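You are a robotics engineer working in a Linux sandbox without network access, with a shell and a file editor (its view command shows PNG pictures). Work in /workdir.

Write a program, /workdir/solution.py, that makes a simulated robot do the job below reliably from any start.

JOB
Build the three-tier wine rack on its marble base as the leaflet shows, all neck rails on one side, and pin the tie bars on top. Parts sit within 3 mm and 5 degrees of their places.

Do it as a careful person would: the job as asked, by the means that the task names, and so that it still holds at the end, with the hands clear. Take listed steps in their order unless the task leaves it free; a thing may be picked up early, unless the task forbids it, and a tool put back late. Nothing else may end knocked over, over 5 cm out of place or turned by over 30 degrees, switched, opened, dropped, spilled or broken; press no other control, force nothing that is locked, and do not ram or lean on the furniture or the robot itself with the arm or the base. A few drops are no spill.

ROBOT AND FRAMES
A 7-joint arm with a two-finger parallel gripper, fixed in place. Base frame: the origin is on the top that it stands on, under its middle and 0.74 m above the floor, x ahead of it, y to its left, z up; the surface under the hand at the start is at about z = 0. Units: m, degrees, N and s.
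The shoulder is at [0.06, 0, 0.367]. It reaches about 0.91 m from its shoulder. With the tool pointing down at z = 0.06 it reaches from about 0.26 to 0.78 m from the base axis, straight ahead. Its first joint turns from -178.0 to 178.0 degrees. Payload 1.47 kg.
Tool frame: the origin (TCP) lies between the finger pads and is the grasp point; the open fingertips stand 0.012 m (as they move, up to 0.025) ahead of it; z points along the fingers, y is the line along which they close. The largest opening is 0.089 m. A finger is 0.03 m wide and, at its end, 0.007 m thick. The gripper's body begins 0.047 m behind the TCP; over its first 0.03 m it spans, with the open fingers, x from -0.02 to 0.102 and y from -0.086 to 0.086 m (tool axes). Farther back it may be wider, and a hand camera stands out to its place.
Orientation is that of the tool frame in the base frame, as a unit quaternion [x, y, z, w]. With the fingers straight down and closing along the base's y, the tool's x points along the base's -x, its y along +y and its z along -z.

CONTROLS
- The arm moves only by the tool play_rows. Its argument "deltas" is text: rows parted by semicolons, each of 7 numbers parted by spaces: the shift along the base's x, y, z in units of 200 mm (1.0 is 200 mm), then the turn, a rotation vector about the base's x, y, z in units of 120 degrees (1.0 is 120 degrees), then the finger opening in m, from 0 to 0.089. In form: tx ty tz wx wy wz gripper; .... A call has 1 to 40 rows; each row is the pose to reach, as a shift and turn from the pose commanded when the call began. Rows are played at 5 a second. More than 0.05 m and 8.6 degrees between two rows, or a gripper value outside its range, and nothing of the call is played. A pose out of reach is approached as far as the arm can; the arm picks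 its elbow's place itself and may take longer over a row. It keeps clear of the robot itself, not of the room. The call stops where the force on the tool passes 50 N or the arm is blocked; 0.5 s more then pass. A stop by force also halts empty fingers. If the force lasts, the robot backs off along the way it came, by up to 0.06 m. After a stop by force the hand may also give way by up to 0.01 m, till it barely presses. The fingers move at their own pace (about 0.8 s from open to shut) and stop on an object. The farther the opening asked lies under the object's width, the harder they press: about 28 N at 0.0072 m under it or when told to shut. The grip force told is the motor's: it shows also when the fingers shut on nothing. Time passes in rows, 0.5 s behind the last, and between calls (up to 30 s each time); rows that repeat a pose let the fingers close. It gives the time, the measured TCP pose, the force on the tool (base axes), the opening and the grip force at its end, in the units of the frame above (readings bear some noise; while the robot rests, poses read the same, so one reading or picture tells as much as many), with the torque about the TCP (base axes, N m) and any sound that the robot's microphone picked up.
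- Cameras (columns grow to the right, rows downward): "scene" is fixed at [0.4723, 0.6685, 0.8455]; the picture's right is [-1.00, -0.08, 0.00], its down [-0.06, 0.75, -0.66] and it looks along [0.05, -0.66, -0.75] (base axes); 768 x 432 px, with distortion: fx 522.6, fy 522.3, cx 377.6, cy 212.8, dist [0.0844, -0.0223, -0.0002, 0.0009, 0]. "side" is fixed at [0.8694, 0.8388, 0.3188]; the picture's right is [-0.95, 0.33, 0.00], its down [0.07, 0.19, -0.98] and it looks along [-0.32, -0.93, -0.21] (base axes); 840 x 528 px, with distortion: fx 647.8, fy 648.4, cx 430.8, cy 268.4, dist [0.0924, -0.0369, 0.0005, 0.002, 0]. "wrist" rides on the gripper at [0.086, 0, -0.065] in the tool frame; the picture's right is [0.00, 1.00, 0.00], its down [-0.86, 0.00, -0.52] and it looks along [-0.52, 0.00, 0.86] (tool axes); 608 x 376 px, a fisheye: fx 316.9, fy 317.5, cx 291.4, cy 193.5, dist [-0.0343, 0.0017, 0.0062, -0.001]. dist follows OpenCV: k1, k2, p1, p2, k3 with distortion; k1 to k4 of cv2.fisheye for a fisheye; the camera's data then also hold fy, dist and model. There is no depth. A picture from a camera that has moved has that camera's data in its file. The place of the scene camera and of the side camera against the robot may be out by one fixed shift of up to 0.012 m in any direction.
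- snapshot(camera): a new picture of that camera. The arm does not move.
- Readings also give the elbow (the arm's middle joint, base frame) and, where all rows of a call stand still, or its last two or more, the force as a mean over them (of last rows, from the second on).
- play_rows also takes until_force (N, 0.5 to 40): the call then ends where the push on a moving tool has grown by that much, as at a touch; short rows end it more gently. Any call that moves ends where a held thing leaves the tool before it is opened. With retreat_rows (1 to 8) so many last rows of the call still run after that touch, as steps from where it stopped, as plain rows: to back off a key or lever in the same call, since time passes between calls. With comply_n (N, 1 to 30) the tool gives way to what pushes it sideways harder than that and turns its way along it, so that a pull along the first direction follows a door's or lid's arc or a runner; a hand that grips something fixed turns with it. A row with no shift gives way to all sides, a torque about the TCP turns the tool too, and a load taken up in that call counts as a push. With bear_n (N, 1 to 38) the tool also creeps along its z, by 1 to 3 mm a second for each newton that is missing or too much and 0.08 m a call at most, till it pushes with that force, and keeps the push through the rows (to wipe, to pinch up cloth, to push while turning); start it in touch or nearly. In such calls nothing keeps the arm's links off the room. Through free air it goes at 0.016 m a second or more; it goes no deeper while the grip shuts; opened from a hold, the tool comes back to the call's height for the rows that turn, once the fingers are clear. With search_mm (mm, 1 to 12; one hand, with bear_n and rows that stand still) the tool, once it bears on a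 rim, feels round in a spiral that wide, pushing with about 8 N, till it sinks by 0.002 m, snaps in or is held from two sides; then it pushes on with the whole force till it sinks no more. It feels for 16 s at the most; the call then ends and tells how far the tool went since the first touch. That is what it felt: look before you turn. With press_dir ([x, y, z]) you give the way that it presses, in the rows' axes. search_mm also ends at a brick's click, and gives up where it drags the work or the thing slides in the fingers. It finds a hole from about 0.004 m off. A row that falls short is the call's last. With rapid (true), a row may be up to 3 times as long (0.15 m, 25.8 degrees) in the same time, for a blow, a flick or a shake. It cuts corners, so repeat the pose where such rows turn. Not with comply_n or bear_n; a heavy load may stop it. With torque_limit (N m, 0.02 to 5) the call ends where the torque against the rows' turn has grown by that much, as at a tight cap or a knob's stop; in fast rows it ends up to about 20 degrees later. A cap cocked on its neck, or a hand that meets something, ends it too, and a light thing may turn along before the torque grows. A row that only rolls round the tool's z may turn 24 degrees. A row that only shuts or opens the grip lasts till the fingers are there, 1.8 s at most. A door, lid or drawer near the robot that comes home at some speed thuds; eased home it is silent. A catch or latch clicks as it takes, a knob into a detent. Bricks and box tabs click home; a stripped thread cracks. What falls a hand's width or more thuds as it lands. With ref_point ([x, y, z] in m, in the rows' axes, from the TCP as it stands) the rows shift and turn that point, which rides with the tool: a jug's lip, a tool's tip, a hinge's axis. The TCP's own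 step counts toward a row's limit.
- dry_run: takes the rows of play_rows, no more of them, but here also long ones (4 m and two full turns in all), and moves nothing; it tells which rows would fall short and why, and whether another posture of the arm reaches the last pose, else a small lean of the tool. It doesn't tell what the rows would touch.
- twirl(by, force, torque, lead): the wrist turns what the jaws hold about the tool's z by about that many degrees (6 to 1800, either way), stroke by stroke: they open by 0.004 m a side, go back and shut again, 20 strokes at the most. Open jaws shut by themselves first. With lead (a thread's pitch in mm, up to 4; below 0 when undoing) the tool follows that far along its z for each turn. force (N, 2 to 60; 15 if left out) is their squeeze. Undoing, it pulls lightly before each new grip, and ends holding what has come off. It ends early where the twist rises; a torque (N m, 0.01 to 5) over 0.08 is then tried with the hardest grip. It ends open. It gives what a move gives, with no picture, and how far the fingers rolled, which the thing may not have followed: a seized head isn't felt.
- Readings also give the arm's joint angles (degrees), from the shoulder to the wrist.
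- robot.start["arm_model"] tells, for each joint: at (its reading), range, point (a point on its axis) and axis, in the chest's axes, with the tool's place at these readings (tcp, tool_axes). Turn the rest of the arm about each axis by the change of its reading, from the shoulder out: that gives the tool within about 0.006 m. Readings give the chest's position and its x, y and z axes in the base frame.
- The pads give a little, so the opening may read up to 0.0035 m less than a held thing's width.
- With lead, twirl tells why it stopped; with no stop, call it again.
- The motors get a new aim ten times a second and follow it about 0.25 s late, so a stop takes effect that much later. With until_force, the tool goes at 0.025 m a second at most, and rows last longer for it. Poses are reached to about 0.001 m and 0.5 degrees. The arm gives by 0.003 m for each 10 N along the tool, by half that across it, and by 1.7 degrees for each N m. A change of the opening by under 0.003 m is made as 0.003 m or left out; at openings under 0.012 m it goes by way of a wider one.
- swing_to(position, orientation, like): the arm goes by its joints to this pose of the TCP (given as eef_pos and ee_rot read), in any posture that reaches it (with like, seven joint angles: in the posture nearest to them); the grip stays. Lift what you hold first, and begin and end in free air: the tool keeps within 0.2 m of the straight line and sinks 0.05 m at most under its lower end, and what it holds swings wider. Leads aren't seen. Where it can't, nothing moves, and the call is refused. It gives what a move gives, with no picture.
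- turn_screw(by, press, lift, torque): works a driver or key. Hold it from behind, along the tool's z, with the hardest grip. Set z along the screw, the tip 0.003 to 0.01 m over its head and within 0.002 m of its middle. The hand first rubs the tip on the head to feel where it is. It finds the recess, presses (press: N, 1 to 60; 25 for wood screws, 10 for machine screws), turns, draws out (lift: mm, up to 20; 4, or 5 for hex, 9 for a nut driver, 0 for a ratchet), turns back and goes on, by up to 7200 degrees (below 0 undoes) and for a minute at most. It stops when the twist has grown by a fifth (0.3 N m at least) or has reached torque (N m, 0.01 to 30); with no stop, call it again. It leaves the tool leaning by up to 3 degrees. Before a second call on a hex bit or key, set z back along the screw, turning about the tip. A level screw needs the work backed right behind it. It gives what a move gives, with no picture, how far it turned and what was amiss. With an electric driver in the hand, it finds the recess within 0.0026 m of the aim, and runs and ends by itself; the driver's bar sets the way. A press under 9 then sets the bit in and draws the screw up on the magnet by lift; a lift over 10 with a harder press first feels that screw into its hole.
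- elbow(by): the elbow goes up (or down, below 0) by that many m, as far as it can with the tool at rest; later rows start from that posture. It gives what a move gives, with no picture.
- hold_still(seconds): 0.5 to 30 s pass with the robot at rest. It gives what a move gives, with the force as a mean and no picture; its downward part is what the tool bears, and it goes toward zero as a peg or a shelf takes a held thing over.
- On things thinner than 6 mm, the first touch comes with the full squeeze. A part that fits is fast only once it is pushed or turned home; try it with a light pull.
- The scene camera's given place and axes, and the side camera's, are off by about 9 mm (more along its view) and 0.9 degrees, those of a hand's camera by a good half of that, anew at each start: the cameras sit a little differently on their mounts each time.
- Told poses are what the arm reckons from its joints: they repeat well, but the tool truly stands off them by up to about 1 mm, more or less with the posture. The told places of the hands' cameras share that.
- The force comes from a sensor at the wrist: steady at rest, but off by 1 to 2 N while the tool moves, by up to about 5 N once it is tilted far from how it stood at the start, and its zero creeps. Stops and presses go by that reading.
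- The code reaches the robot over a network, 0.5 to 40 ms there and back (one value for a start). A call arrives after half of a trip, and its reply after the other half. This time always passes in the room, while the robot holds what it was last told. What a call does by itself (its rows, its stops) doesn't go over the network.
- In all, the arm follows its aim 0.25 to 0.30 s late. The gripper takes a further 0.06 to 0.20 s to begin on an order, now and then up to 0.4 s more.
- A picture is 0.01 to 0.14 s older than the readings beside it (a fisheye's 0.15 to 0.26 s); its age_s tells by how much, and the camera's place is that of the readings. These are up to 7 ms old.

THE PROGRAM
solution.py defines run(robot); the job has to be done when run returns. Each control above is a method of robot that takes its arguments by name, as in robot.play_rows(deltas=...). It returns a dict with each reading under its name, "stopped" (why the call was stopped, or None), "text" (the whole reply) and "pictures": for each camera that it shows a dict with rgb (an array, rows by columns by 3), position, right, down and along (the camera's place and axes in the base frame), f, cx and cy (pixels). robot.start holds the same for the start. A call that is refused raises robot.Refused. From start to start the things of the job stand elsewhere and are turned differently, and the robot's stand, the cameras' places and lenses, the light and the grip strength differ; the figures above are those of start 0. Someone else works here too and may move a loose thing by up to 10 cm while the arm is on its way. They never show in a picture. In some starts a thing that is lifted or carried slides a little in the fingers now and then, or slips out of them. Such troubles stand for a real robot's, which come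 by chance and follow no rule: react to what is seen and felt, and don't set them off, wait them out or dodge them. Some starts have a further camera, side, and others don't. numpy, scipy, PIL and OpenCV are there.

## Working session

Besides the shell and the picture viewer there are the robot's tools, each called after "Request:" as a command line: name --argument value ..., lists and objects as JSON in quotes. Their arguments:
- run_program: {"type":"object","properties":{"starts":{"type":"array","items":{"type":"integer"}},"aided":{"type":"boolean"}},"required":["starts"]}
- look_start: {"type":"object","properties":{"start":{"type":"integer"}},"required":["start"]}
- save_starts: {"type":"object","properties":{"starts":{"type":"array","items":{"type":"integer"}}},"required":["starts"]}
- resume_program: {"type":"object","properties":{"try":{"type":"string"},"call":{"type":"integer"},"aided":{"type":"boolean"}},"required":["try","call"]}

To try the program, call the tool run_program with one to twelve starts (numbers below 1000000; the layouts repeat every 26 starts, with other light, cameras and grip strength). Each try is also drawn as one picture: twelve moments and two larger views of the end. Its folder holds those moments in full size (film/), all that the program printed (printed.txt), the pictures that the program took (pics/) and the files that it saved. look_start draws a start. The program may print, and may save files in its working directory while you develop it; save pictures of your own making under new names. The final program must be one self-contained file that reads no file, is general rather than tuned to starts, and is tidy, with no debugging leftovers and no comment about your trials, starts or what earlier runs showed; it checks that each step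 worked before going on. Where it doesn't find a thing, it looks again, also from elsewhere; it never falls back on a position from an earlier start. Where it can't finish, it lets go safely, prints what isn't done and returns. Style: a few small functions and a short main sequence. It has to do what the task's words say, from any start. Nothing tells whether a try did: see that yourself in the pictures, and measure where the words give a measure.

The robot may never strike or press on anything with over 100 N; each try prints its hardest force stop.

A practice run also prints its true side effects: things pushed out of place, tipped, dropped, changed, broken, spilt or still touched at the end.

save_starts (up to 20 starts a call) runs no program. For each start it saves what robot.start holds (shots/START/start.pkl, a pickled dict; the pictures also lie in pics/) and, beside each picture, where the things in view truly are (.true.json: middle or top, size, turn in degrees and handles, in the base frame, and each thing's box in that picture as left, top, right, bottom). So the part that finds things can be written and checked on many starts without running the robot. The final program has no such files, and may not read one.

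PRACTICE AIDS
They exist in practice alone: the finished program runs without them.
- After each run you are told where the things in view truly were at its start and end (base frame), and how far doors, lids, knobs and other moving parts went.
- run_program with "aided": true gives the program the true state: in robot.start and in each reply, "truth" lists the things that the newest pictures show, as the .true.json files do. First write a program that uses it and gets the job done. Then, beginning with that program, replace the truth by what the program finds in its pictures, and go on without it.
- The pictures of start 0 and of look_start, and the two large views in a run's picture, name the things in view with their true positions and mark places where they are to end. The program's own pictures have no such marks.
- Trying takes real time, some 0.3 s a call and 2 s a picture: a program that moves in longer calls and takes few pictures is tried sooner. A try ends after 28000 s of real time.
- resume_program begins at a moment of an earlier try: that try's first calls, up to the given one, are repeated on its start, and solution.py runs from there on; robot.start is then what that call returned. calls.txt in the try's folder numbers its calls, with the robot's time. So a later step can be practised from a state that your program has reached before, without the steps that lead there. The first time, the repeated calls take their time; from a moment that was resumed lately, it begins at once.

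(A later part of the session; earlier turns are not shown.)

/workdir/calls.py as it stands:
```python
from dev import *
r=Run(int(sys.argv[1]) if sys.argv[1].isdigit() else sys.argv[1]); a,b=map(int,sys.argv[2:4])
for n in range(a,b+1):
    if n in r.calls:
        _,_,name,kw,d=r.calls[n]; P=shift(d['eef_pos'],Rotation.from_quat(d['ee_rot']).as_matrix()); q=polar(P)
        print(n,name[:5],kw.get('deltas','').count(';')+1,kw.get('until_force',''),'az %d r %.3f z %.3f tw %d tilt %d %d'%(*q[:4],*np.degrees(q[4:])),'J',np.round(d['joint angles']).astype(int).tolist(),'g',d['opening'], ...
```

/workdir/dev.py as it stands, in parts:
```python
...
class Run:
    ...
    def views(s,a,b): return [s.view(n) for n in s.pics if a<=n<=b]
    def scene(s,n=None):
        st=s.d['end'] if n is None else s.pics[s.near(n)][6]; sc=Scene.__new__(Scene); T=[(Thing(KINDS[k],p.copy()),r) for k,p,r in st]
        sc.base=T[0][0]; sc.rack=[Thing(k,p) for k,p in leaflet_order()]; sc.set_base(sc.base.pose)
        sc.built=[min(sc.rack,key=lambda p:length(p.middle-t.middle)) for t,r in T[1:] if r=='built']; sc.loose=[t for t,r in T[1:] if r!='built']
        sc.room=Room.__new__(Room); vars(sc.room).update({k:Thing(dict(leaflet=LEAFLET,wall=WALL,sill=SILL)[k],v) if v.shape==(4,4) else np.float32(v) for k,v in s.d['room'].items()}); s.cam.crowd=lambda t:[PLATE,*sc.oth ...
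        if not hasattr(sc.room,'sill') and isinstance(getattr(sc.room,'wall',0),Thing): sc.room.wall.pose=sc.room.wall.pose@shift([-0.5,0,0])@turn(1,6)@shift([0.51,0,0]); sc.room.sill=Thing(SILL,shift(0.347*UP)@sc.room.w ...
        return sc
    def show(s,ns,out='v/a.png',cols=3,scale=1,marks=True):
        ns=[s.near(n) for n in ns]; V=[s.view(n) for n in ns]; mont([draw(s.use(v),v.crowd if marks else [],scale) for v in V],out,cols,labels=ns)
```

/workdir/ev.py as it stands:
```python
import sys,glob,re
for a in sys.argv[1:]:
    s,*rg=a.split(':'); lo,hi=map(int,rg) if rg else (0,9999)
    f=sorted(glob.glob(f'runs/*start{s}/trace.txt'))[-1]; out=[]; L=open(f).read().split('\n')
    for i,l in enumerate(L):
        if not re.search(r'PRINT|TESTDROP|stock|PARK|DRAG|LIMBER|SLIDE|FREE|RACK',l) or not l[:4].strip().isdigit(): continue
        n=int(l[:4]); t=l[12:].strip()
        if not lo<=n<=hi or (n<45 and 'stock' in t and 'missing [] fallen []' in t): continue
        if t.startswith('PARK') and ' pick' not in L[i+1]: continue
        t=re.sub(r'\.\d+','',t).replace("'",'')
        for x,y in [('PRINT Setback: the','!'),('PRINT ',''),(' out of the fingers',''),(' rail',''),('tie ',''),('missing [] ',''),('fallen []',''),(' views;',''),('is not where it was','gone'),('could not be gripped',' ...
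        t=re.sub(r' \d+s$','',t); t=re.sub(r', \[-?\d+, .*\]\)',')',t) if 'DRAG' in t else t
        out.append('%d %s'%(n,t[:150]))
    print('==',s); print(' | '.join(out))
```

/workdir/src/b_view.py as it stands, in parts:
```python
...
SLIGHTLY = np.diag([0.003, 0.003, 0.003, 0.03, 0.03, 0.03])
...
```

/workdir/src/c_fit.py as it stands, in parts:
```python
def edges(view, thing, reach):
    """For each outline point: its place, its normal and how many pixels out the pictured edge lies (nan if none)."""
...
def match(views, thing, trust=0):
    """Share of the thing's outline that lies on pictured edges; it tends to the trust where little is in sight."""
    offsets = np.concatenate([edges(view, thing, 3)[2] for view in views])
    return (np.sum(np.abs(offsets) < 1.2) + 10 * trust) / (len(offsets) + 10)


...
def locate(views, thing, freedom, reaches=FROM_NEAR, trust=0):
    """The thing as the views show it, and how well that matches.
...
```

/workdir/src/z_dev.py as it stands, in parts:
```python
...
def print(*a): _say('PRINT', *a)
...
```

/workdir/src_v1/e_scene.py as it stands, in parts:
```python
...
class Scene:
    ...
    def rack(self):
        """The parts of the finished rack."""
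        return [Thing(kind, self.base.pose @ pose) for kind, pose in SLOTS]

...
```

Request:
run_program --starts '[298,299,300,301,302,303,304,305,306,307,308,309]'

```text
start 298: the program ran to its end; ended at 1650 s after 781 calls; force stops 0; side effects: none; picture: runs/027_start298/film.png
truly, at the start (base frame, m): marble base middle [0.468, -0.126, 0.018], turned -172.0 degrees; neck rail middle [0.715, 0.039, 0.02], turned -16.0 degrees; belly rail middle [0.769, -0.163, 0.02], turned -175.0 degrees; rack post middle [0.287, -0.297, 0.053], turned -154.0 degrees; rack post middle [0.241, -0.32, 0.053], turned -154.0 degrees; rack post middle [0.194, -0.343, 0.053], turned -154.0 degrees; rack post middle [0.147, -0.366, 0.053], turned -154.0 degrees; neck rail middle [0.789, -0.058, 0.02], turned -176.0 degrees; belly rail middle [0.776, -0.226, 0.02], turned 180.0 degrees; rack post middle [0.31, -0.343, 0.053], turned -154.0 degrees; rack post middle [0.264, -0.366, 0.053], turned -154.0 degrees; rack post middle [0.217, -0.389, 0.053], turned -154.0 degrees; rack post middle [0.171, -0.413, 0.053], turned -154.0 degrees; neck rail middle [0.789, -0.105, 0.02], turned -172.0 degrees; belly rail middle [0.684, -0.309, 0.02], turned 2.0 degrees; tie bar middle [0.353, 0.049, 0.007], turned -113.0 degrees
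truly, at the end (base frame, m): marble base middle [0.468, -0.126, 0.018], turned -172.0 degrees; neck rail middle [0.462, -0.072, 0.244], turned 8.0 degrees; belly rail middle [0.475, -0.181, 0.04], turned -172.0 degrees; rack post middle [0.576, -0.168, 0.091], turned -157.0 degrees; rack post middle [0.577, -0.167, 0.193], turned -114.0 degrees; rack post middle [0.563, -0.059, 0.193], turned -52.0 degrees; rack post middle [0.563, -0.058, 0.091], turned -52.0 degrees; neck rail middle [0.461, -0.071, 0.04], turned -172.0 degrees; belly rail middle [0.476, -0.18, 0.244], turned 7.0 degrees; rack post middle [0.375, -0.194, 0.091], turned -172.0 degrees; rack post middle [0.374, -0.193, 0.193], turned -128.0 degrees; rack post middle [0.361, -0.085, 0.193], turned -67.0 degrees; rack post middle [0.36, -0.085, 0.091], turned -67.0 degrees; neck rail middle [0.462, -0.072, 0.142], turned -173.0 degrees; belly rail middle [0.475, -0.18, 0.142], turned 7.0 degrees; tie bar middle [0.569, -0.113, 0.271], turned 97.0 degrees
built 20 calls 781 setbacks 6

start 299: the program ran to its end; ended at 1134 s after 524 calls; force stops 0; side effects: none; picture: runs/027_start299/film.png
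truly, at the start (base frame, m): marble base middle [0.425, -0.038, 0.018], turned 86.0 degrees; neck rail middle [0.676, -0.078, 0.02], turned 10.0 degrees; belly rail middle [0.769, -0.248, 0.02], turned -175.0 degrees; rack post middle [0.35, -0.31, 0.053], turned -174.0 degrees; rack post middle [0.298, -0.315, 0.053], turned -174.0 degrees; rack post middle [0.246, -0.321, 0.053], turned -174.0 degrees; rack post middle [0.194, -0.327, 0.053], turned -174.0 degrees; neck rail middle [0.751, -0.131, 0.02], turned -171.0 degrees; belly rail middle [0.508, -0.354, 0.02], turned 135.0 degrees; rack post middle [0.355, -0.361, 0.053], turned -174.0 degrees; rack post middle [0.304, -0.367, 0.053], turned -174.0 degrees; rack post middle [0.252, -0.373, 0.053], turned -174.0 degrees; rack post middle [0.2, -0.378, 0.053], turned -174.0 degrees; neck rail middle [0.751, -0.18, 0.02], turned -175.0 degrees; belly rail middle [0.797, -0.33, 0.02], turned -169.0 degrees; tie bar middle [0.25, -0.042, 0.007], turned 131.0 degrees
truly, at the end (base frame, m): marble base middle [0.425, -0.038, 0.018], turned 86.0 degrees; neck rail middle [0.37, -0.034, 0.04], turned -94.0 degrees; belly rail middle [0.479, -0.042, 0.142], turned 86.0 degrees; rack post middle [0.363, -0.135, 0.091], turned -154.0 degrees; rack post middle [0.487, 0.06, 0.091], turned -124.0 degrees; rack post middle [0.377, 0.068, 0.193], turned -124.0 degrees; rack post middle [0.487, 0.06, 0.193], turned -94.0 degrees; neck rail middle [0.37, -0.034, 0.142], turned 86.0 degrees; belly rail middle [0.479, -0.042, 0.04], turned 86.0 degrees; rack post middle [0.472, -0.144, 0.091], turned -154.0 degrees; rack post middle [0.377, 0.068, 0.091], turned -124.0 degrees; rack post middle [0.363, -0.135, 0.193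], turned -154.0 degrees; rack post middle [0.472, -0.144, 0.193], turned -124.0 degrees; neck rail middle [0.37, -0.034, 0.244], turned 86.0 degrees; belly rail middle [0.479, -0.042, 0.244], turned 86.0 degrees; tie bar middle [0.432, 0.064, 0.271], turned -4.0 degrees
built 20 calls 524 setbacks 4

start 300: the program ran to its end; ended at 1267 s after 530 calls; force stops 0; side effects: none; picture: runs/027_start300/film.png
truly, at the start (base frame, m): marble base middle [0.414, -0.256, 0.018], turned 179.0 degrees; neck rail middle [0.598, -0.019, 0.02], turned 157.0 degrees; belly rail middle [0.399, -0.426, 0.02], turned -19.0 degrees; rack post middle [0.225, -0.348, 0.053], turned 179.0 degrees; rack post middle [0.173, -0.347, 0.053], turned 179.0 degrees; rack post middle [0.121, -0.346, 0.053], turned 179.0 degrees; rack post middle [0.069, -0.345, 0.053], turned 179.0 degrees; neck rail middle [0.717, -0.158, 0.02], turned 163.0 degrees; belly rail middle [0.661, -0.396, 0.02], turned 173.0 degrees; rack post middle [0.224, -0.4, 0.053], turned 179.0 degrees; rack post middle [0.172, -0.399, 0.053], turned 179.0 degrees; rack post middle [0.12, -0.398, 0.053], turned 179.0 degrees; rack post middle [0.068, -0.396, 0.053], turned 179.0 degrees; neck rail middle [0.725, -0.327, 0.02], turned -171.0 degrees; belly rail middle [0.697, -0.454, 0.02], turned -178.0 degrees; tie bar middle [0.126, -0.185, 0.007], turned 155.0 degrees
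truly, at the end (base frame, m): marble base middle [0.414, -0.256, 0.018], turned 179.0 degrees; neck rail middle [0.415, -0.201, 0.244], turned 179.0 degrees; belly rail middle [0.413, -0.311, 0.142], turned -1.0 degrees; rack post middle [0.311, -0.309, 0.091], turned 178.0 degrees; rack post middle [0.516, -0.313, 0.091], turned -166.0 degrees; rack post middle [0.518, -0.204, 0.193], turned -166.0 degrees; rack post middle [0.515, -0.313, 0.193], turned -122.0 degrees; neck rail middle [0.416, -0.202, 0.142], turned 179.0 degrees; belly rail middle [0.413, -0.311, 0.04], turned 179.0 degrees; rack post middle [0.313, -0.199, 0.091], turned -167.0 degrees; rack post middle [0.517, -0.204, 0.091], turned -166.0 degrees; rack post middle [0.314, -0.199, 0.193], turned -166.0 degrees; rack post middle [0.311, -0.309, 0.193], turned -136.0 degrees; neck rail middle [0.416, -0.201, 0.04], turned 179.0 degrees; belly rail middle [0.413, -0.312, 0.244], turned -1.0 degrees; tie bar middle [0.516, -0.259, 0.271], turned 90.0 degrees
built 20 calls 530 setbacks 3

start 301: the program ran to its end; ended at 944 s after 500 calls; force stops 0; side effects: none; picture: runs/027_start301/film.png
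truly, at the start (base frame, m): marble base middle [0.483, -0.059, 0.018], turned 81.0 degrees; neck rail middle [0.74, 0.013, 0.02], turned 177.0 degrees; belly rail middle [0.847, -0.22, 0.02], turned 175.0 degrees; rack post middle [0.34, -0.292, 0.053], turned -177.0 degrees; rack post middle [0.288, -0.295, 0.053], turned -177.0 degrees; rack post middle [0.236, -0.298, 0.053], turned -177.0 degrees; rack post middle [0.184, -0.301, 0.053], turned -177.0 degrees; neck rail middle [0.726, -0.138, 0.02], turned -162.0 degrees; belly rail middle [0.811, -0.357, 0.02], turned -173.0 degrees; rack post middle [0.343, -0.344, 0.053], turned -177.0 degrees; rack post middle [0.291, -0.347, 0.053], turned -177.0 degrees; rack post middle [0.239, -0.35, 0.053], turned -177.0 degrees; rack post middle [0.187, -0.353, 0.053], turned -177.0 degrees; neck rail middle [0.529, -0.316, 0.02], turned 28.0 degrees; belly rail middle [0.509, -0.506, 0.02], turned 147.0 degrees; tie bar middle [0.299, -0.084, 0.007], turned -43.0 degrees
truly, at the end (base frame, m): marble base middle [0.483, -0.059, 0.018], turned 81.0 degrees; neck rail middle [0.429, -0.05, 0.04], turned -99.0 degrees; belly rail middle [0.538, -0.067, 0.04], turned -99.0 degrees; rack post middle [0.413, -0.151, 0.091], turned -158.0 degrees; rack post middle [0.362, -0.115, 0.017], turned -143.0 degrees; rack post middle [0.414, -0.151, 0.193], turned -158.0 degrees; rack post middle [0.524, -0.168, 0.193], turned -128.0 degrees; neck rail middle [0.429, -0.051, 0.142], turned -99.0 degrees; belly rail middle [0.225, -0.503, 0.02], turned -161.0 degrees; rack post middle [0.446, 0.05, 0.193], turned 124.0 degrees; rack post middle [0.523, -0.168, 0.091], turned -159.0 degrees; rack post middle [0.445, 0.051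, 0.091], turned -128.0 degrees; rack post middle [0.554, 0.034, 0.091], turned -98.0 degrees; neck rail middle [0.529, -0.316, 0.02], turned 28.0 degrees; belly rail middle [0.538, -0.067, 0.142], turned -99.0 degrees; tie bar middle [0.482, -0.467, 0.007], turned -48.0 degrees
built 11 calls 500 setbacks 19

start 302: the program ran to its end; ended at 1926 s after 764 calls; force stops 0; side effects: none; picture: runs/027_start302/film.png
truly, at the start (base frame, m): marble base middle [0.463, -0.253, 0.018], turned 174.0 degrees; neck rail middle [0.737, -0.171, 0.02], turned 172.0 degrees; belly rail middle [0.739, -0.305, 0.02], turned -179.0 degrees; rack post middle [0.288, -0.312, 0.053], turned 176.0 degrees; rack post middle [0.236, -0.309, 0.053], turned 176.0 degrees; rack post middle [0.185, -0.306, 0.053], turned 176.0 degrees; rack post middle [0.133, -0.303, 0.053], turned 176.0 degrees; neck rail middle [0.612, -0.006, 0.02], turned 16.0 degrees; belly rail middle [0.761, -0.373, 0.02], turned 169.0 degrees; rack post middle [0.285, -0.364, 0.053], turned 176.0 degrees; rack post middle [0.233, -0.361, 0.053], turned 176.0 degrees; rack post middle [0.181, -0.358, 0.053], turned 176.0 degrees; rack post middle [0.129, -0.355, 0.053], turned 176.0 degrees; neck rail middle [0.825, -0.237, 0.02], turned -1.0 degrees; belly rail middle [0.749, -0.427, 0.02], turned 176.0 degrees; tie bar middle [0.22, -0.52, 0.007], turned 171.0 degrees
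truly, at the end (base frame, m): marble base middle [0.463, -0.253, 0.018], turned 174.0 degrees; neck rail middle [0.458, -0.308, 0.142], turned 174.0 degrees; belly rail middle [0.469, -0.199, 0.04], turned 174.0 degrees; rack post middle [0.559, -0.318, 0.091], turned -171.0 degrees; rack post middle [0.368, -0.189, 0.091], turned -171.0 degrees; rack post middle [0.368, -0.188, 0.193], turned 72.0 degrees; rack post middle [0.356, -0.298, 0.193], turned -155.0 degrees; neck rail middle [0.458, -0.308, 0.244], turned -6.0 degrees; belly rail middle [0.469, -0.199, 0.142], turned 174.0 degrees; rack post middle [0.571, -0.209, 0.091], turned -155.0 degrees; rack post middle [0.356, -0.298, 0.091], turned 174.0 degrees; rack post middle [0.559, -0.318, 0.193], turned -171.0 degrees; rack post middle [0.57, -0.208, 0.193], turned -125.0 degrees; neck rail middle [0.458, -0.308, 0.04], turned -6.0 degrees; belly rail middle [0.469, -0.198, 0.244], turned 174.0 degrees; tie bar middle [0.361, -0.242, 0.271], turned 84.0 degrees
built 20 calls 764 setbacks 6

start 303: the program ran to its end; ended at 1163 s after 518 calls; force stops 0; side effects: none; picture: runs/027_start303/film.png
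truly, at the start (base frame, m): marble base middle [0.451, -0.104, 0.018], turned -85.0 degrees; neck rail middle [0.765, 0.068, 0.02], turned 9.0 degrees; belly rail middle [0.847, -0.261, 0.02], turned -168.0 degrees; rack post middle [0.334, -0.303, 0.053], turned -174.0 degrees; rack post middle [0.283, -0.309, 0.053], turned -174.0 degrees; rack post middle [0.231, -0.315, 0.053], turned -174.0 degrees; rack post middle [0.179, -0.321, 0.053], turned -174.0 degrees; neck rail middle [0.814, -0.067, 0.02], turned 172.0 degrees; belly rail middle [0.581, -0.408, 0.02], turned 85.0 degrees; rack post middle [0.34, -0.355, 0.053], turned -174.0 degrees; rack post middle [0.288, -0.361, 0.053], turned -174.0 degrees; rack post middle [0.237, -0.367, 0.053], turned -174.0 degrees; rack post middle [0.185, -0.372, 0.053], turned -174.0 degrees; neck rail middle [0.838, -0.161, 0.02], turned -178.0 degrees; belly rail middle [0.762, -0.332, 0.02], turned -177.0 degrees; tie bar middle [0.624, -0.101, 0.007], turned 99.0 degrees
truly, at the end (base frame, m): marble base middle [0.451, -0.104, 0.018], turned -85.0 degrees; neck rail middle [0.396, -0.109, 0.04], turned -85.0 degrees; belly rail middle [0.506, -0.1, 0.244], turned 95.0 degrees; rack post middle [0.405, -0.212, 0.091], turned -160.0 degrees; rack post middle [0.498, 0.002, 0.091], turned -130.0 degrees; rack post middle [0.387, -0.008, 0.193], turned 122.0 degrees; rack post middle [0.498, 0.002, 0.193], turned -100.0 degrees; neck rail middle [0.396, -0.11, 0.142], turned 95.0 degrees; belly rail middle [0.506, -0.1, 0.142], turned 95.0 degrees; rack post middle [0.514, -0.203, 0.091], turned -160.0 degrees; rack post middle [0.387, -0.008, 0.091], turned -130.0 degrees; rack post middle [0.405, -0.211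, 0.193], turned -160.0 degrees; rack post middle [0.514, -0.202, 0.193], turned -130.0 degrees; neck rail middle [0.396, -0.109, 0.244], turned 95.0 degrees; belly rail middle [0.506, -0.1, 0.04], turned 95.0 degrees; tie bar middle [0.459, -0.207, 0.271], turned -175.0 degrees
built 20 calls 518 setbacks 2

start 304: the program ran to its end; ended at 3439 s after 1400 calls; force stops 0; side effects: none; picture: runs/027_start304/film.png
truly, at the start (base frame, m): marble base middle [0.453, -0.459, 0.018], turned -84.0 degrees; neck rail middle [0.724, -0.147, 0.02], turned 18.0 degrees; belly rail middle [0.793, -0.28, 0.02], turned 179.0 degrees; rack post middle [0.309, -0.258, 0.053], turned 177.0 degrees; rack post middle [0.257, -0.255, 0.053], turned 177.0 degrees; rack post middle [0.205, -0.253, 0.053], turned 177.0 degrees; rack post middle [0.153, -0.25, 0.053], turned 177.0 degrees; neck rail middle [0.547, -0.092, 0.02], turned -99.0 degrees; belly rail middle [0.761, -0.32, 0.02], turned 180.0 degrees; rack post middle [0.306, -0.31, 0.053], turned 177.0 degrees; rack post middle [0.254, -0.307, 0.053], turned 177.0 degrees; rack post middle [0.202, -0.305, 0.053], turned 177.0 degrees; rack post middle [0.15, -0.302, 0.053], turned 177.0 degrees; neck rail middle [0.717, -0.234, 0.02], turned -179.0 degrees; belly rail middle [0.699, -0.371, 0.02], turned -2.0 degrees; tie bar middle [0.294, -0.062, 0.007], turned 93.0 degrees
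truly, at the end (base frame, m): marble base middle [0.453, -0.459, 0.018], turned -84.0 degrees; neck rail middle [0.397, -0.465, 0.04], turned -84.0 degrees; belly rail middle [0.506, -0.454, 0.142], turned 96.0 degrees; rack post middle [0.517, -0.555, 0.091], turned -99.0 degrees; rack post middle [0.496, -0.352, 0.091], turned -174.0 degrees; rack post middle [0.517, -0.555, 0.193], turned 126.0 degrees; rack post middle [0.496, -0.352, 0.193], turned -158.0 degrees; neck rail middle [0.397, -0.465, 0.142], turned -84.0 degrees; belly rail middle [0.507, -0.454, 0.244], turned 96.0 degrees; rack post middle [0.408, -0.566, 0.091], turned -159.0 degrees; rack post middle [0.387, -0.364, 0.091], turned 171.0 degrees; rack post middle [0.407, -0.567, 0.193], turned -143.0 degrees; rack post middle [0.387, -0.364, 0.193], turned -160.0 degrees; neck rail middle [0.397, -0.465, 0.244], turned 96.0 degrees; belly rail middle [0.507, -0.454, 0.04], turned -84.0 degrees; tie bar middle [0.461, -0.56, 0.271], turned 6.0 degrees
built 18 calls 1401 setbacks 10 CRASH

start 305: the program ran to its end; ended at 1432 s after 541 calls; force stops 0; side effects: none; picture: runs/027_start305/film.png
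truly, at the start (base frame, m): marble base middle [0.448, -0.448, 0.018], turned 15.0 degrees; neck rail middle [0.545, 0.126, 0.02], turned -137.0 degrees; belly rail middle [0.729, -0.145, 0.02], turned -176.0 degrees; rack post middle [0.32, -0.241, 0.053], turned -173.0 degrees; rack post middle [0.268, -0.248, 0.053], turned -173.0 degrees; rack post middle [0.217, -0.255, 0.053], turned -173.0 degrees; rack post middle [0.165, -0.261, 0.053], turned -173.0 degrees; neck rail middle [0.762, 0.009, 0.02], turned -177.0 degrees; belly rail middle [0.785, -0.192, 0.02], turned -171.0 degrees; rack post middle [0.327, -0.293, 0.053], turned -173.0 degrees; rack post middle [0.275, -0.299, 0.053], turned -173.0 degrees; rack post middle [0.224, -0.306, 0.053], turned -173.0 degrees; rack post middle [0.172, -0.313, 0.053], turned -173.0 degrees; neck rail middle [0.706, -0.066, 0.02], turned -171.0 degrees; belly rail middle [0.813, -0.246, 0.02], turned -166.0 degrees; tie bar middle [0.396, -0.028, 0.007], turned -83.0 degrees
truly, at the end (base frame, m): marble base middle [0.448, -0.448, 0.018], turned 15.0 degrees; neck rail middle [0.434, -0.395, 0.142], turned -166.0 degrees; belly rail middle [0.462, -0.502, 0.04], turned -165.0 degrees; rack post middle [0.363, -0.529, 0.091], turned -135.0 degrees; rack post middle [0.533, -0.37, 0.091], turned 180.0 degrees; rack post middle [0.363, -0.529, 0.193], turned -90.0 degrees; rack post middle [0.56, -0.476, 0.193], turned -30.0 degrees; neck rail middle [0.433, -0.395, 0.244], turned -166.0 degrees; belly rail middle [0.46, -0.503, 0.244], turned -165.0 degrees; rack post middle [0.334, -0.421, 0.091], turned 164.0 degrees; rack post middle [0.56, -0.476, 0.091], turned -149.0 degrees; rack post middle [0.335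, -0.42, 0.193], turned 164.0 degrees; rack post middle [0.532, -0.37, 0.193], turned -19.0 degrees; neck rail middle [0.433, -0.395, 0.04], turned -165.0 degrees; belly rail middle [0.462, -0.502, 0.142], turned -165.0 degrees; tie bar middle [0.545, -0.423, 0.271], turned -76.0 degrees
built 20 calls 541 setbacks 3

start 306: the program ran to its end; ended at 1273 s after 557 calls; force stops 0; side effects: none; picture: runs/027_start306/film.png
truly, at the start (base frame, m): marble base middle [0.28, 0.401, 0.018], turned -91.0 degrees; neck rail middle [0.094, 0.693, 0.02], turned -34.0 degrees; belly rail middle [0.378, 0.68, 0.02], turned -88.0 degrees; rack post middle [0.33, 0.17, 0.053], turned -83.0 degrees; rack post middle [0.336, 0.119, 0.053], turned -83.0 degrees; rack post middle [0.343, 0.067, 0.053], turned -83.0 degrees; rack post middle [0.349, 0.015, 0.053], turned -83.0 degrees; neck rail middle [0.256, 0.678, 0.02], turned -94.0 degrees; belly rail middle [0.428, 0.707, 0.02], turned -88.0 degrees; rack post middle [0.382, 0.176, 0.053], turned -83.0 degrees; rack post middle [0.388, 0.125, 0.053], turned -83.0 degrees; rack post middle [0.394, 0.073, 0.053], turned -83.0 degrees; rack post middle [0.4, 0.021, 0.053], turned -83.0 degrees; neck rail middle [0.314, 0.706, 0.02], turned -90.0 degrees; belly rail middle [0.475, 0.572, 0.02], turned -94.0 degrees; tie bar middle [0.121, 0.479, 0.007], turned -129.0 degrees
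truly, at the end (base frame, m): marble base middle [0.28, 0.401, 0.018], turned -91.0 degrees; neck rail middle [0.226, 0.402, 0.244], turned -90.0 degrees; belly rail middle [0.335, 0.401, 0.04], turned -91.0 degrees; rack post middle [0.335, 0.299, 0.091], turned -90.0 degrees; rack post middle [0.337, 0.503, 0.091], turned -76.0 degrees; rack post middle [0.227, 0.504, 0.193], turned -60.0 degrees; rack post middle [0.337, 0.503, 0.193], turned -40.0 degrees; neck rail middle [0.225, 0.402, 0.142], turned -90.0 degrees; belly rail middle [0.336, 0.402, 0.244], turned 90.0 degrees; rack post middle [0.225, 0.301, 0.091], turned -75.0 degrees; rack post middle [0.226, 0.505, 0.091], turned -61.0 degrees; rack post middle [0.225, 0.3, 0.193], turned -75.0 degrees; rack post middle [0.335, 0.299, 0.193], turned -46.0 degrees; neck rail middle [0.225, 0.402, 0.04], turned -90.0 degrees; belly rail middle [0.335, 0.401, 0.142], turned -90.0 degrees; tie bar middle [0.281, 0.504, 0.271], turned 180.0 degrees
built 20 calls 557 setbacks 2

start 307: the program ran to its end; ended at 954 s after 449 calls; force stops 0; side effects: none; picture: runs/027_start307/film.png
truly, at the start (base frame, m): marble base middle [0.487, -0.231, 0.018], turned 76.0 degrees; neck rail middle [0.628, -0.141, 0.02], turned 92.0 degrees; belly rail middle [0.832, -0.167, 0.02], turned 176.0 degrees; rack post middle [0.317, -0.205, 0.053], turned -172.0 degrees; rack post middle [0.265, -0.213, 0.053], turned -172.0 degrees; rack post middle [0.214, -0.22, 0.053], turned -172.0 degrees; rack post middle [0.162, -0.228, 0.053], turned -172.0 degrees; neck rail middle [0.762, 0.074, 0.02], turned 158.0 degrees; belly rail middle [0.805, -0.227, 0.02], turned -173.0 degrees;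 rack post middle [0.324, -0.257, 0.053], turned -172.0 degrees; rack post middle [0.273, -0.264, 0.053], turned -172.0 degrees; rack post middle [0.221, -0.272, 0.053], turned -172.0 degrees; rack post middle [0.17, -0.279, 0.053], turned -172.0 degrees; neck rail middle [0.825, -0.107, 0.02], turned 179.0 degrees; belly rail middle [0.803, -0.279, 0.02], turned -177.0 degrees; tie bar middle [0.365, 0.134, 0.007], turned 165.0 degrees
truly, at the end (base frame, m): marble base middle [0.487, -0.231, 0.018], turned 76.0 degrees; neck rail middle [0.433, -0.218, 0.04], turned 76.0 degrees; belly rail middle [0.54, -0.245, 0.244], turned 76.0 degrees; rack post middle [0.515, -0.344, 0.091], turned -179.0 degrees; rack post middle [0.565, -0.145, 0.091], turned -149.0 degrees; rack post middle [0.458, -0.118, 0.193], turned -149.0 degrees; rack post middle [0.566, -0.145, 0.193], turned -119.0 degrees; neck rail middle [0.433, -0.217, 0.244], turned 76.0 degrees; belly rail middle [0.54, -0.244, 0.04], turned 76.0 degrees; rack post middle [0.409, -0.317, 0.091], turned -179.0 degrees; rack post middle [0.458, -0.119, 0.091], turned -149.0 degrees; rack post middle [0.408, -0.315, 0.193], turned -179.0 degrees; rack post middle [0.515, -0.343, 0.193], turned -149.0 degrees; neck rail middle [0.433, -0.217, 0.142], turned 76.0 degrees; belly rail middle [0.54, -0.244, 0.142], turned 76.0 degrees; tie bar middle [0.512, -0.132, 0.271], turned 165.0 degrees
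built 20 calls 449 setbacks 2

start 308: the program ran to its end; ended at 1662 s after 727 calls; force stops 0; side effects: none; picture: runs/027_start308/film.png
truly, at the start (base frame, m): marble base middle [0.463, 0.168, 0.018], turned 90.0 degrees; neck rail middle [0.734, 0.387, 0.02], turned 180.0 degrees; belly rail middle [0.819, 0.212, 0.02], turned -147.0 degrees; rack post middle [0.374, -0.091, 0.053], turned -146.0 degrees; rack post middle [0.33, -0.12, 0.053], turned -146.0 degrees; rack post middle [0.287, -0.149, 0.053], turned -146.0 degrees; rack post middle [0.244, -0.177, 0.053], turned -146.0 degrees; neck rail middle [0.759, 0.253, 0.02], turned -158.0 degrees; belly rail middle [0.634, -0.076, 0.02], turned -141.0 degrees; rack post middle [0.402, -0.134, 0.053], turned -146.0 degrees; rack post middle [0.359, -0.163, 0.053], turned -146.0 degrees; rack post middle [0.316, -0.192, 0.053], turned -146.0 degrees; rack post middle [0.272, -0.221, 0.053], turned -146.0 degrees; neck rail middle [0.851, 0.142, 0.02], turned 34.0 degrees; belly rail middle [0.879, 0.065, 0.02], turned -153.0 degrees; tie bar middle [0.248, 0.067, 0.007], turned -165.0 degrees
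truly, at the end (base frame, m): marble base middle [0.463, 0.168, 0.018], turned 90.0 degrees; neck rail middle [0.409, 0.169, 0.04], turned -90.0 degrees; belly rail middle [0.518, 0.169, 0.04], turned -90.0 degrees; rack post middle [0.519, 0.067, 0.091], turned -119.0 degrees; rack post middle [0.519, 0.272, 0.091], turned -105.0 degrees; rack post middle [0.409, 0.27, 0.193], turned -89.0 degrees; rack post middle [0.518, 0.272, 0.193], turned -73.0 degrees; neck rail middle [0.409, 0.169, 0.244], turned -90.0 degrees; belly rail middle [0.519, 0.17, 0.244], turned -89.0 degrees; rack post middle [0.409, 0.066, 0.091], turned -120.0 degrees; rack post middle [0.409, 0.271, 0.091], turned -89.0 degrees; rack post middle [0.41, 0.066, 0.193], turned -120.0 degrees; rack post middle [0.519, 0.067, 0.193], turned -89.0 degrees; neck rail middle [0.41, 0.169, 0.142], turned 90.0 degrees; belly rail middle [0.519, 0.17, 0.142], turned 90.0 degrees; tie bar middle [0.463, 0.272, 0.271], turned 180.0 degrees
built 20 calls 727 setbacks 8

start 309: the program ran to its end; ended at 3963 s after 1400 calls; force stops 0; side effects: wr pin3 on the floor; picture: runs/027_start309/film.png
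truly, at the start (base frame, m): marble base middle [0.367, 0.311, 0.018], turned -125.0 degrees; neck rail middle [0.184, 0.501, 0.02], turned -140.0 degrees; belly rail middle [0.578, 0.517, 0.02], turned -121.0 degrees; rack post middle [0.477, 0.128, 0.053], turned -102.0 degrees; rack post middle [0.466, 0.077, 0.053], turned -102.0 degrees; rack post middle [0.456, 0.026, 0.053], turned -102.0 degrees; rack post middle [0.445, -0.025, 0.053], turned -102.0 degrees; neck rail middle [0.455, 0.703, 0.02], turned -97.0 degrees; belly rail middle [0.537, 0.32, 0.02], turned -129.0 degrees; rack post middle [0.527, 0.117, 0.053], turned -102.0 degrees; rack post middle [0.517, 0.066, 0.053], turned -102.0 degrees; rack post middle [0.507, 0.015, 0.053], turned -102.0 degrees; rack post middle [0.496, -0.036, 0.053], turned -102.0 degrees; neck rail middle [0.517, 0.595, 0.02], turned -114.0 degrees; belly rail middle [0.675, 0.545, 0.02], turned 50.0 degrees; tie bar middle [0.23, -0.012, 0.007], turned -35.0 degrees
truly, at the end (base frame, m): marble base middle [0.367, 0.311, 0.018], turned -125.0 degrees; neck rail middle [0.324, 0.342, 0.244], turned -125.0 degrees; belly rail middle [0.413, 0.279, 0.04], turned -125.0 degrees; rack post middle [0.264, 0.258, 0.091], turned -80.0 degrees; rack post middle [0.382, 0.426, 0.091], turned -80.0 degrees; rack post middle [0.382, 0.426, 0.193], turned -79.0 degrees; rack post middle [0.472, 0.364, 0.193], turned -65.0 degrees; neck rail middle [0.323, 0.342, 0.142], turned 55.0 degrees; belly rail middle [0.414, 0.28, 0.142], turned -125.0 degrees; rack post middle [0.355, 0.196, 0.091], turned -95.0 degrees; rack post middle [0.472, 0.363, 0.091], turned -94.0 degrees; rack post middle [0.265, 0.258, 0.193], turned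 -80.0 degrees; rack post middle [0.356, 0.197, 0.193], turned -50.0 degrees; neck rail middle [0.322, 0.342, 0.04], turned -125.0 degrees; belly rail middle [0.415, 0.281, 0.244], turned 55.0 degrees; tie bar middle [0.311, 0.226, 0.271], turned -34.0 degrees
built 18 calls 1401 setbacks 23 CRASH
```

```bash
cd /workdir && python3 ev.py 301 304 309 | cut -c1-2600
```

```text
== 301
45 SLIDE (-2 0 4) 0 deg | 72 PARK belly (812 -357 20) | 96 DROP post b (-268 81 161) | 98 ! post slipped. | 105 stock 3 missing [post]  | 121 stock 10 [(post, (1162 -267 11))] | 121 DRAG post (1162 -267 11) None | 121 DRAG post (1162 -267 11) None | 159 DROP post b (-77 53 211) | 161 ! post slipped. | 168 stock 3 [(post, (1162 -267 11)), (post, (409 -292 11))] | 168 PARK post (409 -292 11) | 177 ! post slipped. | 186 stock 3 [(post, (1162 -267 11)), (post, (462 -314 11))] | 186 PARK post (462 -314 11) | 203 DRAG post (1162 -267 11) None | 203 DRAG post (1162 -267 11) None | 318 !re is no post that can be taken. | 326 stock 3 [(post, (361 -116 13))] | 326 PARK bar (298 -84 7) | 337 SLIDE (0 0 2) 2 deg | 342 DRAG post (361 -116 13) ((-52 30 0)) | 350 LIMBER [-54, -49, 49, 160, 10, 44, 126] | 360 ! arm cannot be unwound. | 360 LIMBER [-54, -49, 49, 160, 10, 44, 127] | 370 ! arm cannot be unwound. | 370 LIMBER [-54, -49, 49, 160, 10, 44, 127] | 380 ! arm cannot be unwound. | 380 LIMBER [-54, -49, 49, 160, 10, 44, 127] | 390 ! arm cannot be unwound. | 390 LIMBER [-54, -49, 49, 160, 10, 44, 127] | 400 ! arm cannot be unwound. | 400 LIMBER [-54, -49, 49, 160, 10, 44, 127] | 410 ! arm cannot be unwound. | 410 LIMBER [-54, -49, 49, 160, 10, 44, 127] | 420 ! arm cannot be unwound. | 420 LIMBER [-54, -49, 49, 160, 10, 44, 127] | 430 ! arm cannot be unwound. | 430 LIMBER [-54, -49, 49, 160, 10, 44, 127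] | 440 ! arm cannot be unwound. | 440 LIMBER [-54, -49, 49, 160, 10, 44, 127] | 450 ! arm cannot be unwound. | 450 LIMBER [-54, -49, 49, 160, 10, 44, 127] | 460 ! arm cannot be unwound. | 460 LIMBER [-54, -49, 49, 160, 10, 44, 127] | 470 ! arm cannot be unwound. | 470 LIMBER [-54, -49, 49, 160, 10, 44, 127] | 480 ! arm cannot be unwound. | 480 LIMBER [-54, -49, 49, 160, 10, 44, 127] | 490 ! arm cannot be unwound. | 490 LIMBER [-54, -49, 49, 160, 10, 44, 127] | 500 ! arm cannot be unwound. | 500 Not done, because the arm cannot be unwound. Still to be fitted: post, neck, belly, bar, bar, pin, pin, pin, pin.
== 304
365 DROP skew (1 -13 -0) | 371 ! hole of the bar is not over that of the. | 371 FREE HAND | 385 RACK 19 -> [0, 1, 2, 3, 4, 5, 6, 7, 8, 9, 10, 11, 12, 13, 14, 16, 17] | 385 stock 3  | 385 PARK pin (387 -362 270) | 435 DROP pin b (214 125 226) | 437 ! pin slipped. | 446 stock 3 missing [pin]  | 460 stock 10 missing [pin]  | 504 ! pin does not go home. | 504 FREE HAND | 559 stock 3 missing [pin]  | 576 stock 10 missing [pin]  | 576 !re is no pin that can be taken. | 585 stock 3 missing [pin]  | 602 stock 10 missing [pin]  | 602 DRAG pin (393 -577 42) None | 602 take down 18 | 602 PARK pin (518 -553 270) | 615 SLIDE (1 0 4) 0 deg | 620 DRAG pin (393 -577 42) None | 620 take down 17 | 620 PARK pin (409 -565 270) | 623 ! pin gone. | 631 RACK 16 -> [0, 1, 2, 3, 4, 5, 6, 7, 8, 9, 10, 11, 12, 13, 15] | 631 stock 2 missing [pin] [(pin, (413 -264 8))] | 647 stock 9 missing [pin] [(pin, (413 -263 8))] | 647 DRAG pin (413 -263 8) ((42 42 0)) | 661 stock 3 missing [pin] [(pin, (424 -242 9))] | 677 stock 10 missing [pin] [(pin, (424 -242 9)), (pin, (159 -183 23))] | 677 PARK pin (424 -242 9) | 685 DROP pin b (261 -53 83) | 687 ! pin slipped. | 697 RACK 15 -> [0, 1, 2, 3, 4, 5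, 6, 7, 8, 9, 10, 11, 12, 13] | 697 stock 3 missing [bar, pin] [(pin, (159 -183 23)), (pin, (502 -309 18))] | 712 RACK 14 -> [0, 1, 2, 3, 4, 5, 6, 7, 8, 9, 10, 11, 12, 13, 15] | 712 stock 10 missing [pin] [(pin, (159 -183 23)), (pin, (502 -309 18))] | 712 DRAG pin (159 -183 23) ((15 -58 0)) | 728 stock 3 missing [pin] [(pin, (503 -308 18))] | 744 stock 10 missing [pin] [(pin, (503 -308 18))] | 744 DRAG pin (503 -308 18) None | 744 take down 15 | 744 PARK bar (442 -356 271) | 758 DRAG pin (503 -308 18) ((-52 30 0)) | 774 stock 3 missing [pin] [(pin, (436 -307 8))] | 790 stock 10 missing [pin] [(pin, (436 -307 8))] | 790 DRAG pin (436 -307 8) ((0 60 0)) | 804 stock 3 missing [pin] [(pin, (425 -259 11))] | 820 stock 10 missing [pin] [(pin, (425 -259 11))] | 820 PARK pin (425 -259 11) | 835 PARK pin (60 -480 8) | 940 !re is no pin that can be taken. | 951 stock 3 missing [pin]  | 967 stock 10 missing [pin]  | 971 ! pin gone. | 978 stock 3 missing [pin] [(pin, (211 -424 22))] | 995 stock 10 missing [pin] [(pin, (211 -424 22))] | 995 DRAG pin (211 -424 22) ((-30 -52 0)) | 1011 stock 3 missing [pin] [(pin, (175 -460 22))] | 1029 stock 10 missing [pin] [(pin, (175 -460 22))] | 1029 DRAG pin (175 -460 22) ((-58 -15 0)) | 1045 stock 3 missing [pin] [(pin, (122 -465 22))] | 1061 stock 10 missing [pin] [(pin, (122 -465 22))] | 1061 DRAG pin (122 -465 22) ((-58 -15 0)) | 1079 stock 3 missing [pin] [(pin, (68 -4
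== 309
76 PARK neck (455 702 20) | 92 PARK belly (676 545 20) | 110 PARK bar (230 -13 7) | 193 DROP neck b (27 116 173) | 195 ! neck slipped. | 202 stock 3 missing [pin] [(neck, (257 422 11)), (pin, (208 325 9))] | 219 stock 10 [(neck, (257 422 11)), (pin, (208 325 9)), (pin, (157 395 22))] | 219 PARK neck (257 422 11) | 233 PARK neck (316 575 11) | 248 PARK pin (208 325 9) | 252 ! pin gone. | 261 stock 3 [(neck, (99 379 118)), (pin, (156 395 22)), (pin, (212 324 8))] | 261 PARK pin (212 324 8) | 270 DROP pin b (155 183 61) | 272 ! pin slipped. | 281 stock 3 [(neck, (99 379 118)), (pin, (156 395 22)), (pin, (241 553 8)), (pin, (198 495 22))] | 281 PARK pin (241 553 8) | 298 DRAG pin (156 395 22) ((58 15 0)) | 311 stock 3 [(neck, (100 379 118)), (pin, (198 496 22)), (pin, (194 401 8))] | 311 PARK pin (194 401 8) | 325 PARK pin (239 551 8) | 342 DRAG pin (198 496 22) ((30 -52 0)) | 356 stock 3 [(neck, (100 379 118)), (pin, (218 445 22))] | 356 DRAG pin (218 445 22) None | 547 DROP skew (-8 -11 -0) | 580 !re is no pin that can be taken. | 587 RACK 19 -> [0, 1, 2, 3, 4, 5, 6, 7, 8, 9, 10, 11, 12, 13, 15, 18] | 587 stock 3 [(pin, (218 445 22))] | 587 PARK pin (264 257 270) | 603 PARK bar (304 218 271) | 617 DRAG pin (218 445 22) ((-58 15 0)) | 620 Setback: stopped in row 13: the arm was blocked (forearm on something outside); the commanded pose is now the measured one. | 628 stock 3 [(pin, (218 445 22))] | 628 DRAG pin (218 445 22) ((-58 15 0)) | 641 stock 3 [(pin, (180 467 22))] | 641 DRAG pin (180 467 22) ((-58 15 0)) | 655 stock 3 [(pin, (126 473 22))] | 655 DRAG pin (126 473 22) None | 672 SLIDE (-2 1 -1) 5 deg | 676 SLIDE (-2 -0 -0) 5 deg | 680 SLIDE (-2 0 -0) 5 deg | 684 SLIDE (-2 -0 -1) 5 deg | 688 SLIDE (-2 -0 -0) 6 deg | 691 ! bar does not go home. | 691 FREE HAND |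 706 stock 3 missing [pin] [(pin, (126 473 22))] | 727 stock 10 missing [pin] [(pin, (126 474 22))] | 727 DRAG pin (126 474 22) None | 776 !re is no pin that can be taken. | 783 stock 3 [(pin, (126 474 22)), (pin, (400 82 22))] | 783 DRAG pin (126 474 22) None | 783 DRAG pin (400 82 22) ((58 15 0)) | 798 RACK 18 -> [0, 1, 2, 3, 4, 5, 6, 7, 8, 9, 10, 11, 12, 13, 15, 18] | 798 stock 3 missing [bar, pin] [(pin, (126 474 22))] | 817 stock 10 missing [bar, pin] [(pin, (126 474 22))] | 817 DRAG pin (126 474 22) None | 817 PARK pin (263 257 270) | 823 ! pin nogrip. | 830 RACK 16 -> [0, 1, 2, 3, 4, 5, 6, 7, 8, 9, 10, 11, 12, 13, 15, 16, 18] | 830 stock 3 missing [bar, pin] [(pin, (126 474 22))] | 848 stock 10 missing [bar, pin] [(pin, (126 474 22))] | 848 DRAG pin (126 474 22) None | 848 !re is no bar th
```

```bash
cd /workdir && python3 calls.py 309 617 622; python3 -c "
from dev import *
r=Run(309); print([n for n in r.pics if 575<n<630]); r.show([583,585,587,590,606,615,624,626,628],cols=3,scale=1)
sc=r.scene(587); V=r.views(581,587)
for part in sc.built[14:]:
    seen,s=locate(V,part,SLIGHTLY/2,trust=3); print(sc.rack.index(part),round(s,2),np.round((seen.middle-part.middle)*1000,1),[(len(edges(v,part,3)[2]),float(round(match([v],seen),2))) for v in V])
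"
```

```text
617 play_ 4  az 65 r 0.631 z 0.048 tw -44 tilt 0 0 J [55, 55, 14, 84, -17, 43, 55] g 0.036  
618 play_ 3  az 65 r 0.631 z 0.048 tw -44 tilt 0 0 J [55, 55, 14, 84, -17, 43, 55] g 0.0  
619 play_ 11  az 67 r 0.469 z 0.076 tw -25 tilt 7 12 J [40, 36, 25, 115, -12, 46, 30] g 0.0  
620 play_ 13 6 az 67 r 0.484 z 0.050 tw -25 tilt 6 10 J [42, 41, 23, 113, -14, 41, 31] g 0.0 stopped in row 13: the arm was blocked ( 
621 play_ 22  az 40 r 0.425 z 0.355 tw -98 tilt -8 2 J [25, -7, 19, 120, -6, 71, 104] g 0.0  
622 play_ 4  az 38 r 0.421 z 0.359 tw -103 tilt -9 2 J [24, -9, 18, 120, -7, 71, 109] g 0.0  
[580, 583, 585, 587, 591, 598, 606, 612, 624, 626, 628]
14 0.2 [ 0.3 -0.7  0.4] [(133, 0.09), (137, 0.13), (194, 0.14)]
15 0.89 [-0.6 -1.4  0.8] [(119, 0.69), (384, 0.86), (87, 0.77)]
16 1.03 [ 0.5 -0.5  0.3] [(64, 0.29), (5, 0.0), (25, 0.27)]
17 1.19 [ 0.2 -0.8 -0.1] [(0, 0.0), (25, 0.0), (72, 0.09)]
18 0.93 [-0.2 -1.4  0.4] [(58, 0.45), (67, 0.55), (14, 0.28)]
```

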